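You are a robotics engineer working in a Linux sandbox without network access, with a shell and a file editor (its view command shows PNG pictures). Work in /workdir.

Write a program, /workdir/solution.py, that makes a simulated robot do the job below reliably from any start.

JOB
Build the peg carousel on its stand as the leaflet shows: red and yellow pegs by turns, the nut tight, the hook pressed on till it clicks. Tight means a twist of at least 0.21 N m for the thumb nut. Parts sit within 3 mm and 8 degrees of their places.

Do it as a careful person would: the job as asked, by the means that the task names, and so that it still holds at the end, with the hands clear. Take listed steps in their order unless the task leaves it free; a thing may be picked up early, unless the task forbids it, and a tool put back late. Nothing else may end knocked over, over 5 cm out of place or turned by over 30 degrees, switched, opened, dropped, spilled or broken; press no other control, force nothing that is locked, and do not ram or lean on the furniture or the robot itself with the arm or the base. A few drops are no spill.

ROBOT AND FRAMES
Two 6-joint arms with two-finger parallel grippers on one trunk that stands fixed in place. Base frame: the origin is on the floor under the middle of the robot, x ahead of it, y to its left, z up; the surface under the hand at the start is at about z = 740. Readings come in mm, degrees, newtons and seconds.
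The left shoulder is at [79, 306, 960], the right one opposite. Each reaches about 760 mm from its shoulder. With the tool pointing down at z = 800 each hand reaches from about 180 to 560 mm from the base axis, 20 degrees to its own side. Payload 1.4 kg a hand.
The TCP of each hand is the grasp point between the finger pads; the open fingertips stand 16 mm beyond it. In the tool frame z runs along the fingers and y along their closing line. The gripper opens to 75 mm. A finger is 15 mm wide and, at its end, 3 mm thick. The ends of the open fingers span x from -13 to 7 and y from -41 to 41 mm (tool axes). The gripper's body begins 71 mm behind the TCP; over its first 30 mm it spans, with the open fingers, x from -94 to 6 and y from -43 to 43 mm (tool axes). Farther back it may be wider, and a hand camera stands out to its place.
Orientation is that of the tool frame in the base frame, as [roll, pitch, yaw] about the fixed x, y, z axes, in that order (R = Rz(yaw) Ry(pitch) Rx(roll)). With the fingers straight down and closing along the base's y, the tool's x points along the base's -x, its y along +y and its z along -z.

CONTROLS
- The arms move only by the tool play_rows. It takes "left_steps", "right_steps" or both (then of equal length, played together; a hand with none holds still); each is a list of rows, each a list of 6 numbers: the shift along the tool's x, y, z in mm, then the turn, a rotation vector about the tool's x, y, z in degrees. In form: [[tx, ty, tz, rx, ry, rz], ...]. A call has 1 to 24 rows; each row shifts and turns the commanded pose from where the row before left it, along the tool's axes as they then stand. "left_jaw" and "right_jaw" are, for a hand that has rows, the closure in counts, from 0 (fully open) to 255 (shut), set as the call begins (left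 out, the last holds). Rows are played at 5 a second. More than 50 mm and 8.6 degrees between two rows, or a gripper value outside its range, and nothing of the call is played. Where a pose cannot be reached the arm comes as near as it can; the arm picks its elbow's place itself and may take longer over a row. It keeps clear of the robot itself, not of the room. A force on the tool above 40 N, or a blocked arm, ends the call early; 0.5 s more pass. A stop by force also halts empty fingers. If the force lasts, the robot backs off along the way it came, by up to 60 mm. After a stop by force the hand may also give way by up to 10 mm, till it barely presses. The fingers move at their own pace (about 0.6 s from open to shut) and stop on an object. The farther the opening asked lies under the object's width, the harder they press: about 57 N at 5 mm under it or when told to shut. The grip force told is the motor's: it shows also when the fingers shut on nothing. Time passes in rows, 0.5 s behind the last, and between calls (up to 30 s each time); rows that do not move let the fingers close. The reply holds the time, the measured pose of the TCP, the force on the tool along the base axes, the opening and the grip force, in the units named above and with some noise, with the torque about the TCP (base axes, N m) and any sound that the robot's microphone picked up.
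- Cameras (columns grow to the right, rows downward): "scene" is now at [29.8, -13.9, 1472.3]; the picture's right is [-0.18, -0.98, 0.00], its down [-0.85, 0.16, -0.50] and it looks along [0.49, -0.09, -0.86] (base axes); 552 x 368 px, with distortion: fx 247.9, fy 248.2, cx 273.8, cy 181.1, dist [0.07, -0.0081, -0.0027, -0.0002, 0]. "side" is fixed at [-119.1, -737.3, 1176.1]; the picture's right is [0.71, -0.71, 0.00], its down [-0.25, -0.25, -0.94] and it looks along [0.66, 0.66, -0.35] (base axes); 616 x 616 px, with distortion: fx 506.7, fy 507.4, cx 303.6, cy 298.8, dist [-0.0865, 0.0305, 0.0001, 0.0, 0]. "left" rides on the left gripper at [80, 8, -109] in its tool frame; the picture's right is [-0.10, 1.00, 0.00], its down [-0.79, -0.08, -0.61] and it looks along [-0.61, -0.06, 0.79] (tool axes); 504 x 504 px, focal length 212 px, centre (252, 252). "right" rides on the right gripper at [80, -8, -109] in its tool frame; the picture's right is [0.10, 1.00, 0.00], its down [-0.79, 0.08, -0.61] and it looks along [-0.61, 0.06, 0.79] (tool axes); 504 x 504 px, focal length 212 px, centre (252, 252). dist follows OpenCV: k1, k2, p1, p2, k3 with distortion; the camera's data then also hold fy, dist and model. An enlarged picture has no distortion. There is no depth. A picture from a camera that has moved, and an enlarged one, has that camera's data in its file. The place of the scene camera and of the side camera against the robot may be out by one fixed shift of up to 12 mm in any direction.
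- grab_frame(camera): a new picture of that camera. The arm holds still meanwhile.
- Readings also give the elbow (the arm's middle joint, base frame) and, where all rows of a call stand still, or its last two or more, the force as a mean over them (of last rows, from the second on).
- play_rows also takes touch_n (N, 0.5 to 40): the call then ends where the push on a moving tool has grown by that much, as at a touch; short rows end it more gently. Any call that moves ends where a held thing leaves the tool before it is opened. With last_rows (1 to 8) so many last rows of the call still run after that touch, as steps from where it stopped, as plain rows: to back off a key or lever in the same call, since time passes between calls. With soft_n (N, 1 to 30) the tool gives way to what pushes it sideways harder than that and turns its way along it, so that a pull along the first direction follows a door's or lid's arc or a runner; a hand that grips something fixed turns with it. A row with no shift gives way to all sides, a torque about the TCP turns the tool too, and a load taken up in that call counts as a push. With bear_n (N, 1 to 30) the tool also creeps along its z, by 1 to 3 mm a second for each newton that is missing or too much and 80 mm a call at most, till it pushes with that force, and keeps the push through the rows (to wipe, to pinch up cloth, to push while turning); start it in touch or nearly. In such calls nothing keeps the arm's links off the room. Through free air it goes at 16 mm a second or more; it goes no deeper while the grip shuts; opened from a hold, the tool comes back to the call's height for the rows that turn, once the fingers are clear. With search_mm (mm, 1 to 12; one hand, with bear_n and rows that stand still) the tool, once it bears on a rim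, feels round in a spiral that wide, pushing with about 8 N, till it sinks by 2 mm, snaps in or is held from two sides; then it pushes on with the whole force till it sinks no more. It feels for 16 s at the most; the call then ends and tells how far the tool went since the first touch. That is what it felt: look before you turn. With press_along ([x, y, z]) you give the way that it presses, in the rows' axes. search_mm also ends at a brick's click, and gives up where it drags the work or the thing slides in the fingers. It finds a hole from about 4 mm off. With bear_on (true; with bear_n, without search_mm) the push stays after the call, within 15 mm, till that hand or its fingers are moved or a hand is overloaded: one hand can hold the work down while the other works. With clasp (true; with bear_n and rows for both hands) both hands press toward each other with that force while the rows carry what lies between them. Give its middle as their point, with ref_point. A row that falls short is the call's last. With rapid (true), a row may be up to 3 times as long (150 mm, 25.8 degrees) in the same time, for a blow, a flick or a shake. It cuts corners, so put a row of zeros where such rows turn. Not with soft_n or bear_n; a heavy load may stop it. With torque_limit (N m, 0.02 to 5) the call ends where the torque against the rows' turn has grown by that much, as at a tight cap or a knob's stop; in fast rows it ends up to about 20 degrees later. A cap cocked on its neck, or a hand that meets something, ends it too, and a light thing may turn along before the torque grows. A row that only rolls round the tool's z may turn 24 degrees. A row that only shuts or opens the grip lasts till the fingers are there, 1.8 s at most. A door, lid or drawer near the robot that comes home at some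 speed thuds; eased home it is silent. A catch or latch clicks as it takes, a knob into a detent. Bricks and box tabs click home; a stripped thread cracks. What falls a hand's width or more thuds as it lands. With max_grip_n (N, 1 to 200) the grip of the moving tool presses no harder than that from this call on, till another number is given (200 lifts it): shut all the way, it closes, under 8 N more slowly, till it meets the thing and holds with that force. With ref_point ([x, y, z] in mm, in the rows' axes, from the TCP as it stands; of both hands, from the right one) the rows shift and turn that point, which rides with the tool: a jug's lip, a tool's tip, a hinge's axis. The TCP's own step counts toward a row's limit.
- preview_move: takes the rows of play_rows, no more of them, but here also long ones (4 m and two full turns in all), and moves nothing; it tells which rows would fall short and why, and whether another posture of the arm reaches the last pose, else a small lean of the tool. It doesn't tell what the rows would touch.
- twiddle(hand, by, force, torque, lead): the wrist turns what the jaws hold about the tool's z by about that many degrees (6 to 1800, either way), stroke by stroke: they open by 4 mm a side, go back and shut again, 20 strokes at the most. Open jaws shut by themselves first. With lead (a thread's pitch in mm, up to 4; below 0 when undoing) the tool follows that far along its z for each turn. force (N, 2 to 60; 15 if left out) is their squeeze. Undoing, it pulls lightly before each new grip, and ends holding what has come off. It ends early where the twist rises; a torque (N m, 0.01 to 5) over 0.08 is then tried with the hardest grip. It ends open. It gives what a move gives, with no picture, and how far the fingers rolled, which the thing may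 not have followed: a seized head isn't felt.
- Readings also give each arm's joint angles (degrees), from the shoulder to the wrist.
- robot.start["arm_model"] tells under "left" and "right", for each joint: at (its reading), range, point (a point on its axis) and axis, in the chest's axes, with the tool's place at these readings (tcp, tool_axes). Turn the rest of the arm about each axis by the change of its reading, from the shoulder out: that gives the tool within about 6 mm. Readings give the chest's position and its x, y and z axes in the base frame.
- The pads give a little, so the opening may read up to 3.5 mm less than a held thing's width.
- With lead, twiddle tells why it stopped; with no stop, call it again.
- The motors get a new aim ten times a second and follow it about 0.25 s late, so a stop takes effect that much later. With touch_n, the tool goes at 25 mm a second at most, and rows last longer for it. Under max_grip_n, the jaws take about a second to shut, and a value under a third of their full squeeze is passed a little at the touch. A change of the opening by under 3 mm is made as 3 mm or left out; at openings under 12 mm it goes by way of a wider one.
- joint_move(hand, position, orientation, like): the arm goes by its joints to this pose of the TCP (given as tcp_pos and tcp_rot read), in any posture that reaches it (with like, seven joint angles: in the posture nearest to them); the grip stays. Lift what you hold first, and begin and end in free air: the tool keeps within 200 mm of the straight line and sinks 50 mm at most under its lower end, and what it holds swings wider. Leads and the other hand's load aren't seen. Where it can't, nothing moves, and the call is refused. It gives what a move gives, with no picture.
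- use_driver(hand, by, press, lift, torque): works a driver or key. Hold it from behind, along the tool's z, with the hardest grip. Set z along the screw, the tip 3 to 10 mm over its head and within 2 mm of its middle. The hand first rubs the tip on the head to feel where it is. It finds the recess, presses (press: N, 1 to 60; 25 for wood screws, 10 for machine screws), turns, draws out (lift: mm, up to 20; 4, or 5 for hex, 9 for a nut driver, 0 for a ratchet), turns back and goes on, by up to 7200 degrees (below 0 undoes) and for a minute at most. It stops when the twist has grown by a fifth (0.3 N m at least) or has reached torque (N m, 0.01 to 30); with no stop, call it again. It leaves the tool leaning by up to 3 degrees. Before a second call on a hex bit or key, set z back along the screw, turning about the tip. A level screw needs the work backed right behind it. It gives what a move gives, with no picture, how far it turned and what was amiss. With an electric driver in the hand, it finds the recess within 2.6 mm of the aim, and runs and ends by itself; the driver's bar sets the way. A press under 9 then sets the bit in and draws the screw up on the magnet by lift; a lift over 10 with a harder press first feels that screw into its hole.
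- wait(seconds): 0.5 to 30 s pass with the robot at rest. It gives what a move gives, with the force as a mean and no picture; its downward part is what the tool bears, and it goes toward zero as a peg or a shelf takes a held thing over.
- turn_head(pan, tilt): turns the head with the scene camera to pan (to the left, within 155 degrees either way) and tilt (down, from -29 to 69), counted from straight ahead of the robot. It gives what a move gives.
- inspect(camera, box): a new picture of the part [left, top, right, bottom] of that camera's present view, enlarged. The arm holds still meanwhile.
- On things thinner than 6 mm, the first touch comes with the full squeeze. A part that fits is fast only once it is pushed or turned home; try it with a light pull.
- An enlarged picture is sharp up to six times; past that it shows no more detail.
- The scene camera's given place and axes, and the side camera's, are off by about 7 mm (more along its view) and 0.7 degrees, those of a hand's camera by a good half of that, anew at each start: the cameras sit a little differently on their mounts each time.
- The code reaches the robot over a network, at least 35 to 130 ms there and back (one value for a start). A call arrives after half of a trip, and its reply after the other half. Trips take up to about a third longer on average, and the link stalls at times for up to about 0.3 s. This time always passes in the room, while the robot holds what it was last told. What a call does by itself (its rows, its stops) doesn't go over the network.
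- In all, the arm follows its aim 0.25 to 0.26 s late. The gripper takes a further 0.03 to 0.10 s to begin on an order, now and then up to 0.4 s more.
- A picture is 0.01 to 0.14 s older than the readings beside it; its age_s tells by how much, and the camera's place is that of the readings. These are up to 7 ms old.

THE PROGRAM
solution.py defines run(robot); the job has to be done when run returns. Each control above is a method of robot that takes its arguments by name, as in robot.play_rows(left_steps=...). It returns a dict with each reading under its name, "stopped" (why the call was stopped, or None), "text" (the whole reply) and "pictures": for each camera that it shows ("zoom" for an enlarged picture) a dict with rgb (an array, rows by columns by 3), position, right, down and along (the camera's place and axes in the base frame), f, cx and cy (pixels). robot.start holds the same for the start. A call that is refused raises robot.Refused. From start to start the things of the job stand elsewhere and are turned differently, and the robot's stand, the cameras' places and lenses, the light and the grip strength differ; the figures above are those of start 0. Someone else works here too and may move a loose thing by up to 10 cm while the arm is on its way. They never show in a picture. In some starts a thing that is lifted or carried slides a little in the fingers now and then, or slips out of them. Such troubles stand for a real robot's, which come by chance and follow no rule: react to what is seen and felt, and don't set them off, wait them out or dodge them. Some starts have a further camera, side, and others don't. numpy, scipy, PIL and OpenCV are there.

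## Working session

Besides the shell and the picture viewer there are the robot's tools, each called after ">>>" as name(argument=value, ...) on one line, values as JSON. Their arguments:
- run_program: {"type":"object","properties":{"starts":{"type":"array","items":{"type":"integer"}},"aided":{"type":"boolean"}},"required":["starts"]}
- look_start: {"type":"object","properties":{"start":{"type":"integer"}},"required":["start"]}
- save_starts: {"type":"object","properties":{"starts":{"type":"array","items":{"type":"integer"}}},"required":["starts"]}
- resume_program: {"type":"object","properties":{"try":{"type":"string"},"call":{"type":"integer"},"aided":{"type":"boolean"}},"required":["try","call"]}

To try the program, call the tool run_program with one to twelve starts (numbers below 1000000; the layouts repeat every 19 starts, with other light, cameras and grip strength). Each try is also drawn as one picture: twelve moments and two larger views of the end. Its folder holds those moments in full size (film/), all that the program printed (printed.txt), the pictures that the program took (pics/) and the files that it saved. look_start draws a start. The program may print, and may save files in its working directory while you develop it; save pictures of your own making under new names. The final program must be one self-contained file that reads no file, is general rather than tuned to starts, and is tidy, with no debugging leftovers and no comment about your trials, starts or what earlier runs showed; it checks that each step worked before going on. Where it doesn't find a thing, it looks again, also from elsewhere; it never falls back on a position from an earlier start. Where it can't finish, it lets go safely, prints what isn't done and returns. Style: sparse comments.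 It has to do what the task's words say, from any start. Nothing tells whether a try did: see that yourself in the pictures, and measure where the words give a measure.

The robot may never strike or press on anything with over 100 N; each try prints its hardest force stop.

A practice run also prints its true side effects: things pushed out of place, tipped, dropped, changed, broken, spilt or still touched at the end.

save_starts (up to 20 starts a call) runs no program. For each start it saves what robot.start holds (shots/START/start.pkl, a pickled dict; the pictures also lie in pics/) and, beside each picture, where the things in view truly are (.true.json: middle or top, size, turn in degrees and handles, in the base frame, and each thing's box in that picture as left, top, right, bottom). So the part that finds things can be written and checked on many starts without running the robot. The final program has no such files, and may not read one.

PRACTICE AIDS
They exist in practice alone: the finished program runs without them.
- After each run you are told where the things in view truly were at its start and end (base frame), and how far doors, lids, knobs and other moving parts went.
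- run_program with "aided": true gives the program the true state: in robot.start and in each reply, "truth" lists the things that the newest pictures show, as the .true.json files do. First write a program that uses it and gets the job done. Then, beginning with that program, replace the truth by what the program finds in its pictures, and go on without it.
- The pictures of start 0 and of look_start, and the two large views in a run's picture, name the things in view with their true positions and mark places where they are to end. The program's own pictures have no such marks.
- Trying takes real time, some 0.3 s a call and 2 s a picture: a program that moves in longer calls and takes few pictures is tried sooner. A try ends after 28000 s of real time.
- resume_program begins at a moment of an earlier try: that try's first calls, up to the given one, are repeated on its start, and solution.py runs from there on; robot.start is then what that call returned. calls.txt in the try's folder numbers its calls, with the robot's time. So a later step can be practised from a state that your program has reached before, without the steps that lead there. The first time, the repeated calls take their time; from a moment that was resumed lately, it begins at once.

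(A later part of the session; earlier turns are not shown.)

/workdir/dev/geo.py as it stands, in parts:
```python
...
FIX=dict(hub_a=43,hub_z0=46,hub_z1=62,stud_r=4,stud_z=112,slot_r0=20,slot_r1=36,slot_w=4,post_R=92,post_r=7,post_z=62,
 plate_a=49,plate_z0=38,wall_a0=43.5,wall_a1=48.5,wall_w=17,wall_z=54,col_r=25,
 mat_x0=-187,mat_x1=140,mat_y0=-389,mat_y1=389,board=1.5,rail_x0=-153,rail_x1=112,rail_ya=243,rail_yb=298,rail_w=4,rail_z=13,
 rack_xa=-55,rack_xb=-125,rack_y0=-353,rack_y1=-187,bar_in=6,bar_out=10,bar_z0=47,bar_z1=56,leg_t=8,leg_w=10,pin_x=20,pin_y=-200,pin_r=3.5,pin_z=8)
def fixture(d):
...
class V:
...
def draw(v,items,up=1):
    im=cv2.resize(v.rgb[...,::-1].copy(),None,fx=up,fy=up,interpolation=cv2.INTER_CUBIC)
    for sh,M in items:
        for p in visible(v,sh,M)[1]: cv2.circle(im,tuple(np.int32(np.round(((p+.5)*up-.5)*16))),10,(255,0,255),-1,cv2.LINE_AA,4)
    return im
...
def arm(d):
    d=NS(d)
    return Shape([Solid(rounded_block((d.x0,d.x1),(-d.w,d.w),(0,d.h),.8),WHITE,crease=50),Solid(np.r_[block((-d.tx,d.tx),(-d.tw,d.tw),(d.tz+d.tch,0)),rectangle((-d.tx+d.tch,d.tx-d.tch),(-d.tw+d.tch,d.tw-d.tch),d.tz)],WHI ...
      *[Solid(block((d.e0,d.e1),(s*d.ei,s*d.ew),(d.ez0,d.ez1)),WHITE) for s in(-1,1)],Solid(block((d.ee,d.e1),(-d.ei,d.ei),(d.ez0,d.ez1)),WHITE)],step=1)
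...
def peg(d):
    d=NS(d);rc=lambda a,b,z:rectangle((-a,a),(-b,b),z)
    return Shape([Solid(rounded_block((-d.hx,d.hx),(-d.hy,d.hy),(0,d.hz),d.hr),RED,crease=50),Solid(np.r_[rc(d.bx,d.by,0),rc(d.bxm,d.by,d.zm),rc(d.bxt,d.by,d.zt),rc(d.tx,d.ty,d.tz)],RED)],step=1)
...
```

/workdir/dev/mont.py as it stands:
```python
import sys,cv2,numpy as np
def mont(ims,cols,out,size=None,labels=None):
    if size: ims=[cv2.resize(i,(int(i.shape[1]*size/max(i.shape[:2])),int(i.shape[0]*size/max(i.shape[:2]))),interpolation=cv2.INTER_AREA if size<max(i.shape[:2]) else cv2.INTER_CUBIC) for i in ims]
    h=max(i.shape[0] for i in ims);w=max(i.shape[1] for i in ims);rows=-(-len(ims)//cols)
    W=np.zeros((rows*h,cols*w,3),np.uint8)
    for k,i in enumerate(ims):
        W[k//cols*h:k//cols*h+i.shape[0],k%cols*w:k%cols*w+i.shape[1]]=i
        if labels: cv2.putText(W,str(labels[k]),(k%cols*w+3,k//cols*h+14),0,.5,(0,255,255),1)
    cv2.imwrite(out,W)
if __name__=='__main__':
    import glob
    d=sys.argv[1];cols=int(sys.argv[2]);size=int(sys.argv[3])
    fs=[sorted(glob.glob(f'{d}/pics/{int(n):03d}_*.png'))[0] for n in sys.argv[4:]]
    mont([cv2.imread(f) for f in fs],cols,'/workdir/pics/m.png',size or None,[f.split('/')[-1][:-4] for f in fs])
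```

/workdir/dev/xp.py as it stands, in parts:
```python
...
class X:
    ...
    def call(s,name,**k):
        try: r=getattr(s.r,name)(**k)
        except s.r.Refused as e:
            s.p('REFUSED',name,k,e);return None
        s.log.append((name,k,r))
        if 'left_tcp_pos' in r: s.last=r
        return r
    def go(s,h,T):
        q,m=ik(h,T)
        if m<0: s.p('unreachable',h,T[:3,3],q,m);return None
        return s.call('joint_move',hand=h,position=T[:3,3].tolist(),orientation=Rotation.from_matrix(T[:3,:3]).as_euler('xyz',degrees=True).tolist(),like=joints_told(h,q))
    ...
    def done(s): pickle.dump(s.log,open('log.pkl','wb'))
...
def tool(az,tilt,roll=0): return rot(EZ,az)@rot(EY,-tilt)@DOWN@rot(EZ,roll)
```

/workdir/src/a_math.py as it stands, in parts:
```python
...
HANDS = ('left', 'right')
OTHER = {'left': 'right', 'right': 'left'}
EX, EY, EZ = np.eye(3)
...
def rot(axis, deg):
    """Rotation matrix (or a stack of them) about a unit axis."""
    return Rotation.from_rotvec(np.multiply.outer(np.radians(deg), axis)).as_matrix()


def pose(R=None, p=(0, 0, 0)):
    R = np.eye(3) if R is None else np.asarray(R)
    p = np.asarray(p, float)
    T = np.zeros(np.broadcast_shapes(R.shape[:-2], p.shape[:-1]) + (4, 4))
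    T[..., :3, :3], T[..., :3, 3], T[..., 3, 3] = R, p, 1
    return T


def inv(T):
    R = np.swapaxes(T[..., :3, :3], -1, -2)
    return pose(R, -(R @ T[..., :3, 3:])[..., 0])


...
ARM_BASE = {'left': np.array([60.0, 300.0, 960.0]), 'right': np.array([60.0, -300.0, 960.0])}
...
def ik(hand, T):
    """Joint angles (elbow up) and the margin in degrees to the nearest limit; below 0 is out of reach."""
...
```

View /workdir/pics/m.png

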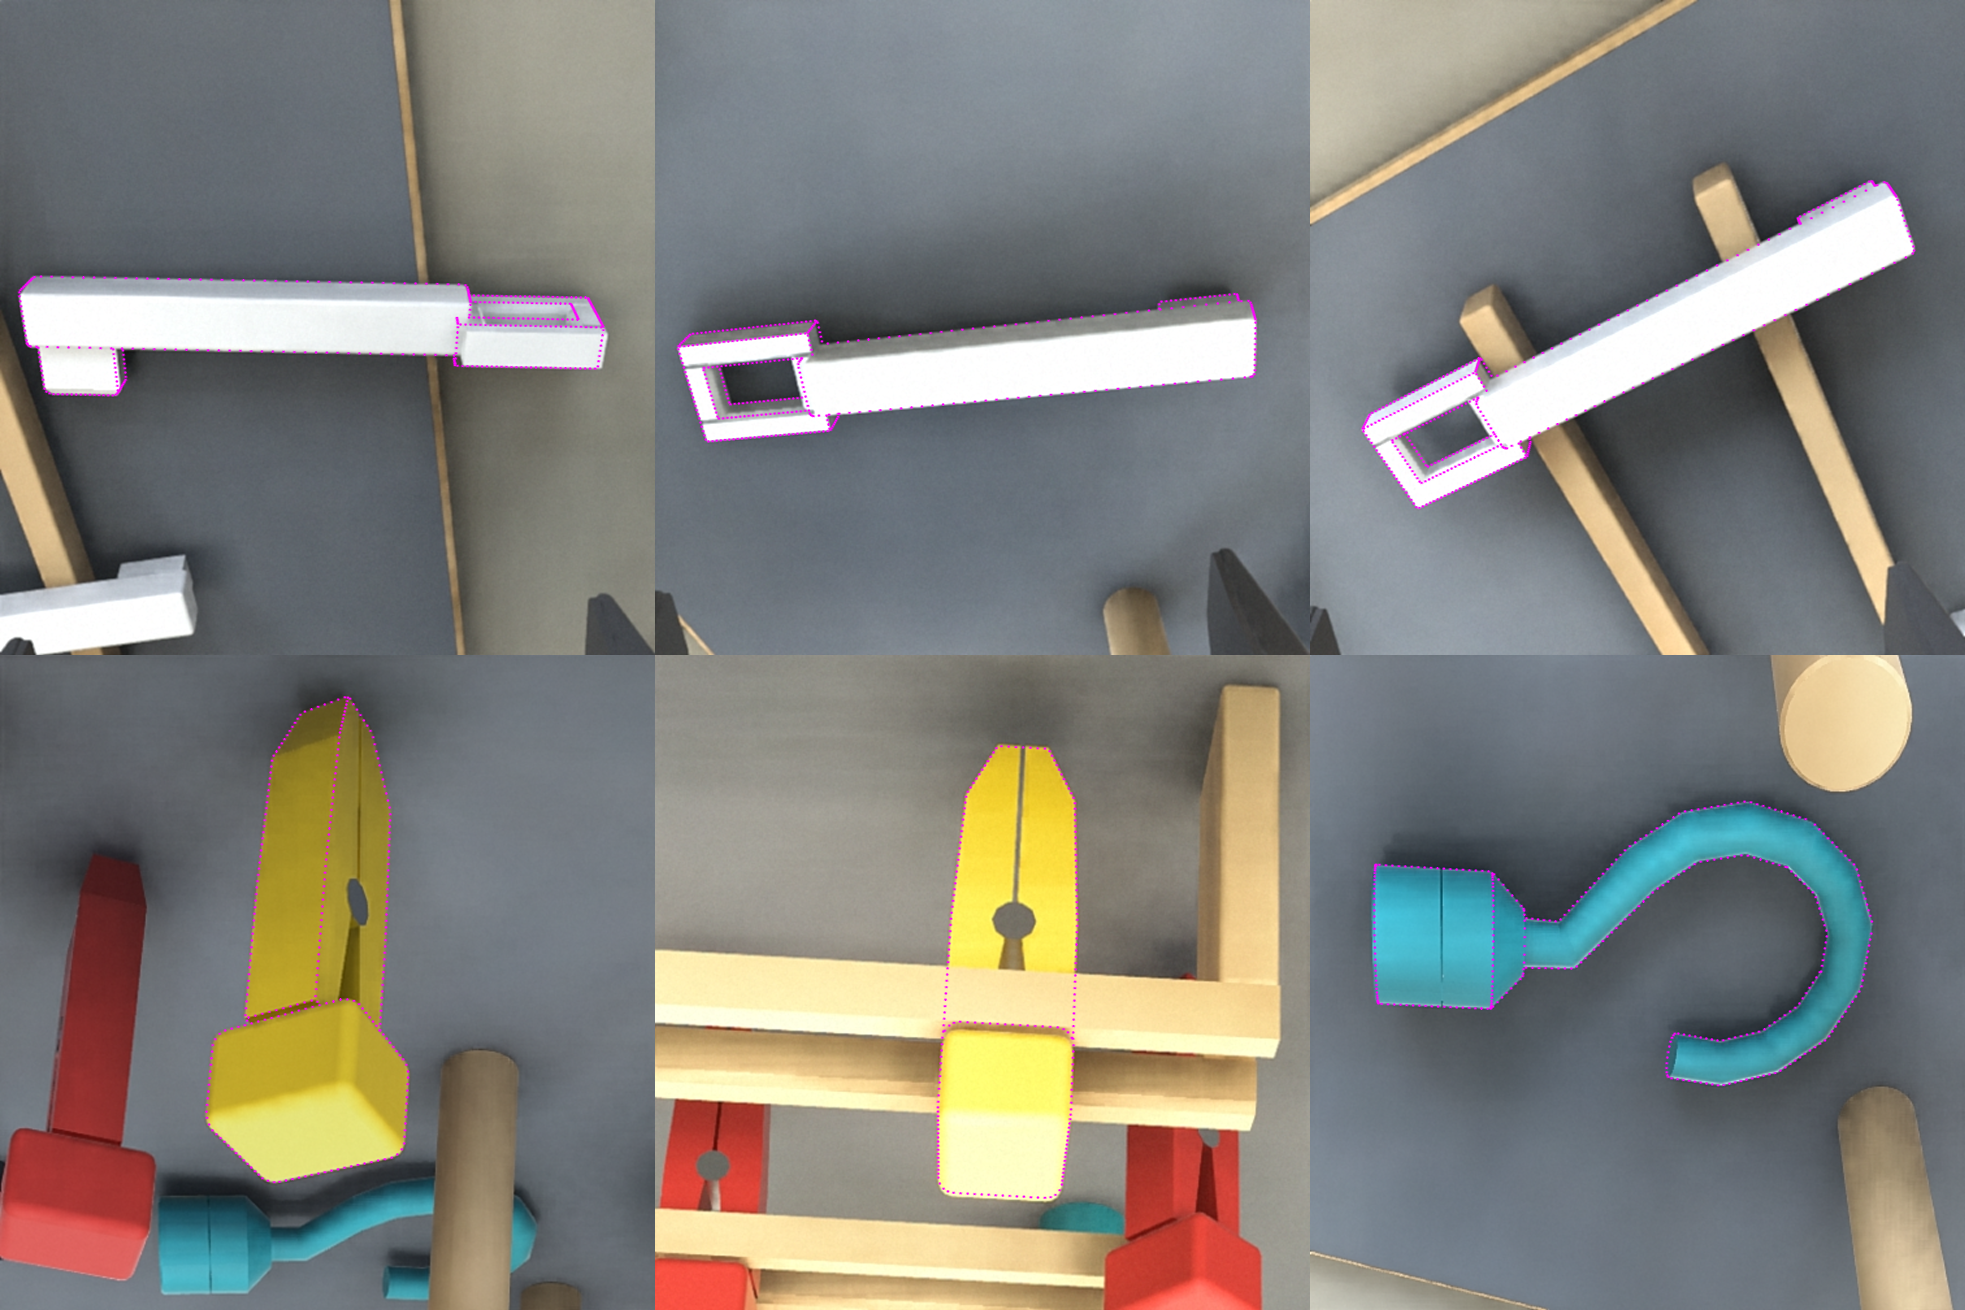

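```bash
cd /workdir; cat > dev/g5.py <<'E'
exec(open('/workdir/dev/geo.py').read())
L=pickle.load(open('/workdir/runs/005_start0/log.pkl','rb'))
sh=fixture(FIX);ims=[]
for n in (77,84,91,98):
    name,k,r=L[n];v=V(list(r['pictures'].values())[0]);w=L[n-1][2]
    print(n,name,L[n-2][1]['orientation'],w['left_tcp_rot'],w['left_joint angles'],w['left_contact_force'])
    ims.append(draw(v,[(sh,inv(v.T)@pose(None,[560,-100,749]))]))
mont(ims,4,'/workdir/pics/m.png')
E
python3 dev/g5.py
```

```text
77 grab_frame [180.0, 0.0, 161.77492488864556] [179.9, 1.2, 161.5] [18.3, 50.0, 0.0, 54.6, 74.2, 90.1, -0.2] [2.3, -0.4, 3.3]
84 grab_frame [180.0, 6.000000000000009, 147.25792835402856] [-179.9, 2.8, 146.7] [32.7, 69.6, 0.0, 22.7, 84.9, 89.9, -0.6] [7.9, -5.1, -0.4]
91 grab_frame [180.0, 0.0, 173.85976586743573] [179.7, -1.2, 173.5] [6.1, 45.7, 0.0, 66.8, 68.7, 90.3, -0.4] [2.4, 0.1, -1.1]
98 grab_frame [180.0, 9.000000000000012, 165.08276319021866] [179.9, 4.6, 164.8] [14.7, 71.5, 0.0, 18.3, 85.5, 90.0, -0.5] [5.4, -0.4, -2.9]
```

View /workdir/pics/m.png

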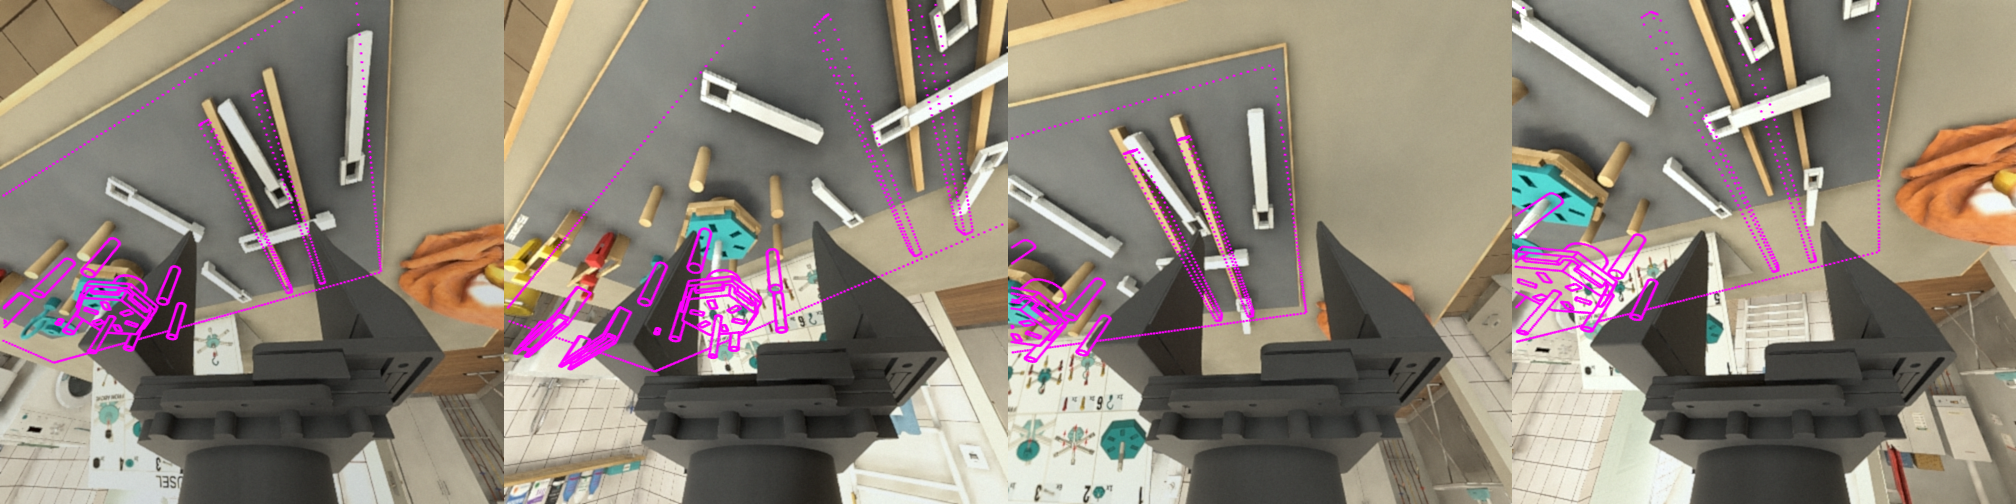

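```bash
cd /workdir
cat > dev/exp4.py <<'E'
def run(robot):
    x=X(robot);rng=np.random.default_rng(1)
    hub=np.array([t['centre'] for t in robot.start['truth'] if 'carousel hub' in t['name']][0]);x.log[0][2]['hub']=hub
    for h in HANDS:
        s=1 if h=='left' else -1
        x.go(OTHER[h],pose(tool(-s*60,10),[150,-s*450,1000]))
        def shot(T):
            if x.go(h,T): x.call('wait',seconds=.5);x.call('grab_frame',camera=h)
        az=np.degrees(np.arctan2(*(hub-ARM_BASE[h])[1::-1]))+s*12
        for r in list(range(300,520,40))+list(range(520,600,8)):
            T=pose(tool(az,20),ARM_BASE[h]+rot(EZ,az)@[r,0,-60])
            if ik(h,T)[1]>0: shot(T)
        n=0
        while n<22:
            T=pose(tool(rng.uniform(-180,180),rng.uniform(0,45))@rot(EZ,rng.uniform(-180,180)),hub+[rng.uniform(-200,20),s*rng.uniform(0,300),rng.uniform(90,170)])
            q,m=ik(h,T);c=T[:3,:3]@[-.61,0,.79]
            if m>5 and c[2]<-.5: shot(T);n+=1
        x.go(h,pose(tool(s*60,10),[150,s*450,1000]))
    x.done()
E
cat src/a_math.py dev/xp.py dev/exp4.py > solution.py
```

```text
(no output)
```

>>> run_program(starts=[0,1,4], aided=true)

```text
start 0: the program ran to its end; ended at 151 s after 196 calls; force stops 0; side effects: none; picture: runs/006_start0/film.png
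truly, at the start (base frame, mm): carousel arm middle [470.0, 165.0, 755.0], turned 10.0 degrees; carousel arm middle [483.0, 28.0, 755.0], turned -145.0 degrees; carousel arm middle [469.0, 256.0, 755.0], turned -5.0 degrees; carousel arm middle [563.0, 166.0, 763.0], turned -90.0 degrees; carousel arm middle [645.0, 45.0, 755.0], turned 10.0 degrees; carousel arm middle [703.0, 194.0, 759.0], turned 171.0 degrees; hub cover middle [656.0, -406.0, 757.0], turned 117.0 degrees; red hanging peg middle [484.0, -290.0, 786.0], turned 47.0 degrees; red hanging peg middle [505.0, -370.0, 787.0], turned -90.0 degrees; red hanging peg middle [538.0, -471.0, 781.0], turned 113.0 degrees; yellow hanging peg middle [435.0, -320.0, 787.0], turned -90.0 degrees; yellow hanging peg middle [415.0, -414.0, 786.0], turned -43.0 degrees; yellow hanging peg middle [433.0, -481.0, 781.0], turned -95.0 degrees; thumb nut middle [618.0, -190.0, 754.0], turned 139.0 degrees; swivel hook middle [580.0, -300.0, 789.0], turned -90.0 degrees; carousel hub middle [560.0, -100.0, 828.0], turned -90.0 degrees
truly, at the end (base frame, mm): carousel arm middle [470.0, 165.0, 755.0], turned 10.0 degrees; carousel arm middle [483.0, 28.0, 755.0], turned -145.0 degrees; carousel arm middle [469.0, 256.0, 755.0], turned -5.0 degrees; carousel arm middle [563.0, 166.0, 763.0], turned -90.0 degrees; carousel arm middle [645.0, 45.0, 755.0], turned 10.0 degrees; carousel arm middle [703.0, 194.0, 759.0], turned 171.0 degrees; hub cover middle [656.0, -406.0, 757.0], turned 117.0 degrees; red hanging peg middle [484.0, -290.0, 786.0], turned 47.0 degrees; red hanging peg middle [505.0, -370.0, 787.0], turned -90.0 degrees; red hanging peg middle [538.0, -471.0, 781.0], turned 113.0 degrees; yellow hanging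 peg middle [435.0, -320.0, 787.0], turned -90.0 degrees; yellow hanging peg middle [415.0, -414.0, 786.0], turned -43.0 degrees; yellow hanging peg middle [433.0, -481.0, 781.0], turned -95.0 degrees; thumb nut middle [618.0, -190.0, 754.0], turned 139.0 degrees; swivel hook middle [580.0, -300.0, 789.0], turned -90.0 degrees

start 1: the program ran to its end; ended at 162 s after 196 calls; force stops 0; side effects: none; picture: runs/006_start1/film.png
truly, at the start (base frame, mm): carousel arm middle [375.0, 166.0, 763.0], turned -90.0 degrees; carousel arm middle [507.0, 264.0, 755.0], turned 80.0 degrees; carousel arm middle [428.0, 28.0, 755.0], turned 158.0 degrees; carousel arm middle [604.0, 33.0, 755.0], turned 108.0 degrees; carousel arm middle [559.0, 166.0, 763.0], turned -90.0 degrees; carousel arm middle [633.0, 169.0, 762.0], turned -120.0 degrees; hub cover middle [653.0, -416.0, 757.0], turned 12.0 degrees; red hanging peg middle [480.0, -263.0, 781.0], turned -1.0 degrees; red hanging peg middle [505.0, -351.0, 781.0], turned 27.0 degrees; red hanging peg middle [514.0, -432.0, 781.0], turned -89.0 degrees; yellow hanging peg middle [439.0, -238.0, 781.0], turned 43.0 degrees; yellow hanging peg middle [360.0, -375.0, 781.0], turned -81.0 degrees; yellow hanging peg middle [358.0, -413.0, 781.0], turned -159.0 degrees; thumb nut middle [588.0, -279.0, 754.0], turned -133.0 degrees; swivel hook middle [569.0, -199.0, 756.0], turned -168.0 degrees; carousel hub middle [510.0, -100.0, 828.0], turned -90.0 degrees
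truly, at the end (base frame, mm): carousel arm middle [375.0, 166.0, 763.0], turned -90.0 degrees; carousel arm middle [507.0, 264.0, 755.0], turned 80.0 degrees; carousel arm middle [428.0, 28.0, 755.0], turned 158.0 degrees; carousel arm middle [604.0, 33.0, 755.0], turned 108.0 degrees; carousel arm middle [559.0, 166.0, 763.0], turned -90.0 degrees; carousel arm middle [633.0, 169.0, 762.0], turned -120.0 degrees; hub cover middle [653.0, -416.0, 757.0], turned 12.0 degrees; red hanging peg middle [480.0, -263.0, 781.0], turned -1.0 degrees; red hanging peg middle [505.0, -351.0, 781.0], turned 27.0 degrees; red hanging peg middle [514.0, -432.0, 781.0], turned -89.0 degrees; yellow hanging peg middle [439.0, -238.0, 781.0], turned 43.0 degrees; yellow hanging peg middle [360.0, -375.0, 781.0], turned -81.0 degrees; yellow hanging peg middle [358.0, -413.0, 781.0], turned -159.0 degrees; thumb nut middle [588.0, -279.0, 754.0], turned -133.0 degrees; swivel hook middle [569.0, -199.0, 756.0], turned -168.0 degrees

start 4: the program ran to its end; ended at 163 s after 196 calls; force stops 0; side effects: none; picture: runs/006_start4/film.png
truly, at the start (base frame, mm): carousel arm middle [388.0, 225.0, 755.0], turned -98.0 degrees; carousel arm middle [642.0, 404.0, 752.0], turned -3.0 degrees; carousel arm middle [436.0, 184.0, 755.0], turned 91.0 degrees; carousel arm middle [605.0, 161.0, 755.0], turned 63.0 degrees; carousel arm middle [504.0, 364.0, 762.0], turned -57.0 degrees; carousel arm middle [386.0, 408.0, 755.0], turned 178.0 degrees; hub cover middle [565.0, -266.0, 757.0], turned 50.0 degrees; red hanging peg middle [494.0, -148.0, 781.0], turned -29.0 degrees; red hanging peg middle [455.0, -220.0, 787.0], turned -90.0 degrees; red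 hanging peg middle [455.0, -270.0, 787.0], turned -90.0 degrees; yellow hanging peg middle [400.0, -184.0, 786.0], turned 90.0 degrees; yellow hanging peg middle [385.0, -220.0, 787.0], turned -90.0 degrees; yellow hanging peg middle [370.0, -333.0, 781.0], turned -99.0 degrees; thumb nut middle [569.0, -40.0, 754.0], turned 88.0 degrees; swivel hook middle [530.0, -94.0, 756.0], turned -66.0 degrees; carousel hub middle [510.0, 50.0, 828.0], turned -90.0 degrees
truly, at the end (base frame, mm): carousel arm middle [388.0, 225.0, 755.0], turned -98.0 degrees; carousel arm middle [642.0, 404.0, 752.0], turned -3.0 degrees; carousel arm middle [436.0, 184.0, 755.0], turned 91.0 degrees; carousel arm middle [605.0, 161.0, 755.0], turned 63.0 degrees; carousel arm middle [504.0, 364.0, 762.0], turned -57.0 degrees; carousel arm middle [386.0, 408.0, 755.0], turned 178.0 degrees; hub cover middle [565.0, -266.0, 757.0], turned 50.0 degrees; red hanging peg middle [494.0, -148.0, 781.0], turned -29.0 degrees; red hanging peg middle [455.0, -220.0, 787.0], turned -90.0 degrees; red hanging peg middle [455.0, -270.0, 787.0], turned -90.0 degrees; yellow hanging peg middle [400.0, -184.0, 786.0], turned 90.0 degrees; yellow hanging peg middle [385.0, -220.0, 787.0], turned -90.0 degrees; yellow hanging peg middle [370.0, -333.0, 781.0], turned -99.0 degrees; thumb nut middle [569.0, -40.0, 754.0], turned 88.0 degrees; swivel hook middle [530.0, -94.0, 756.0], turned -66.0 degrees
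```

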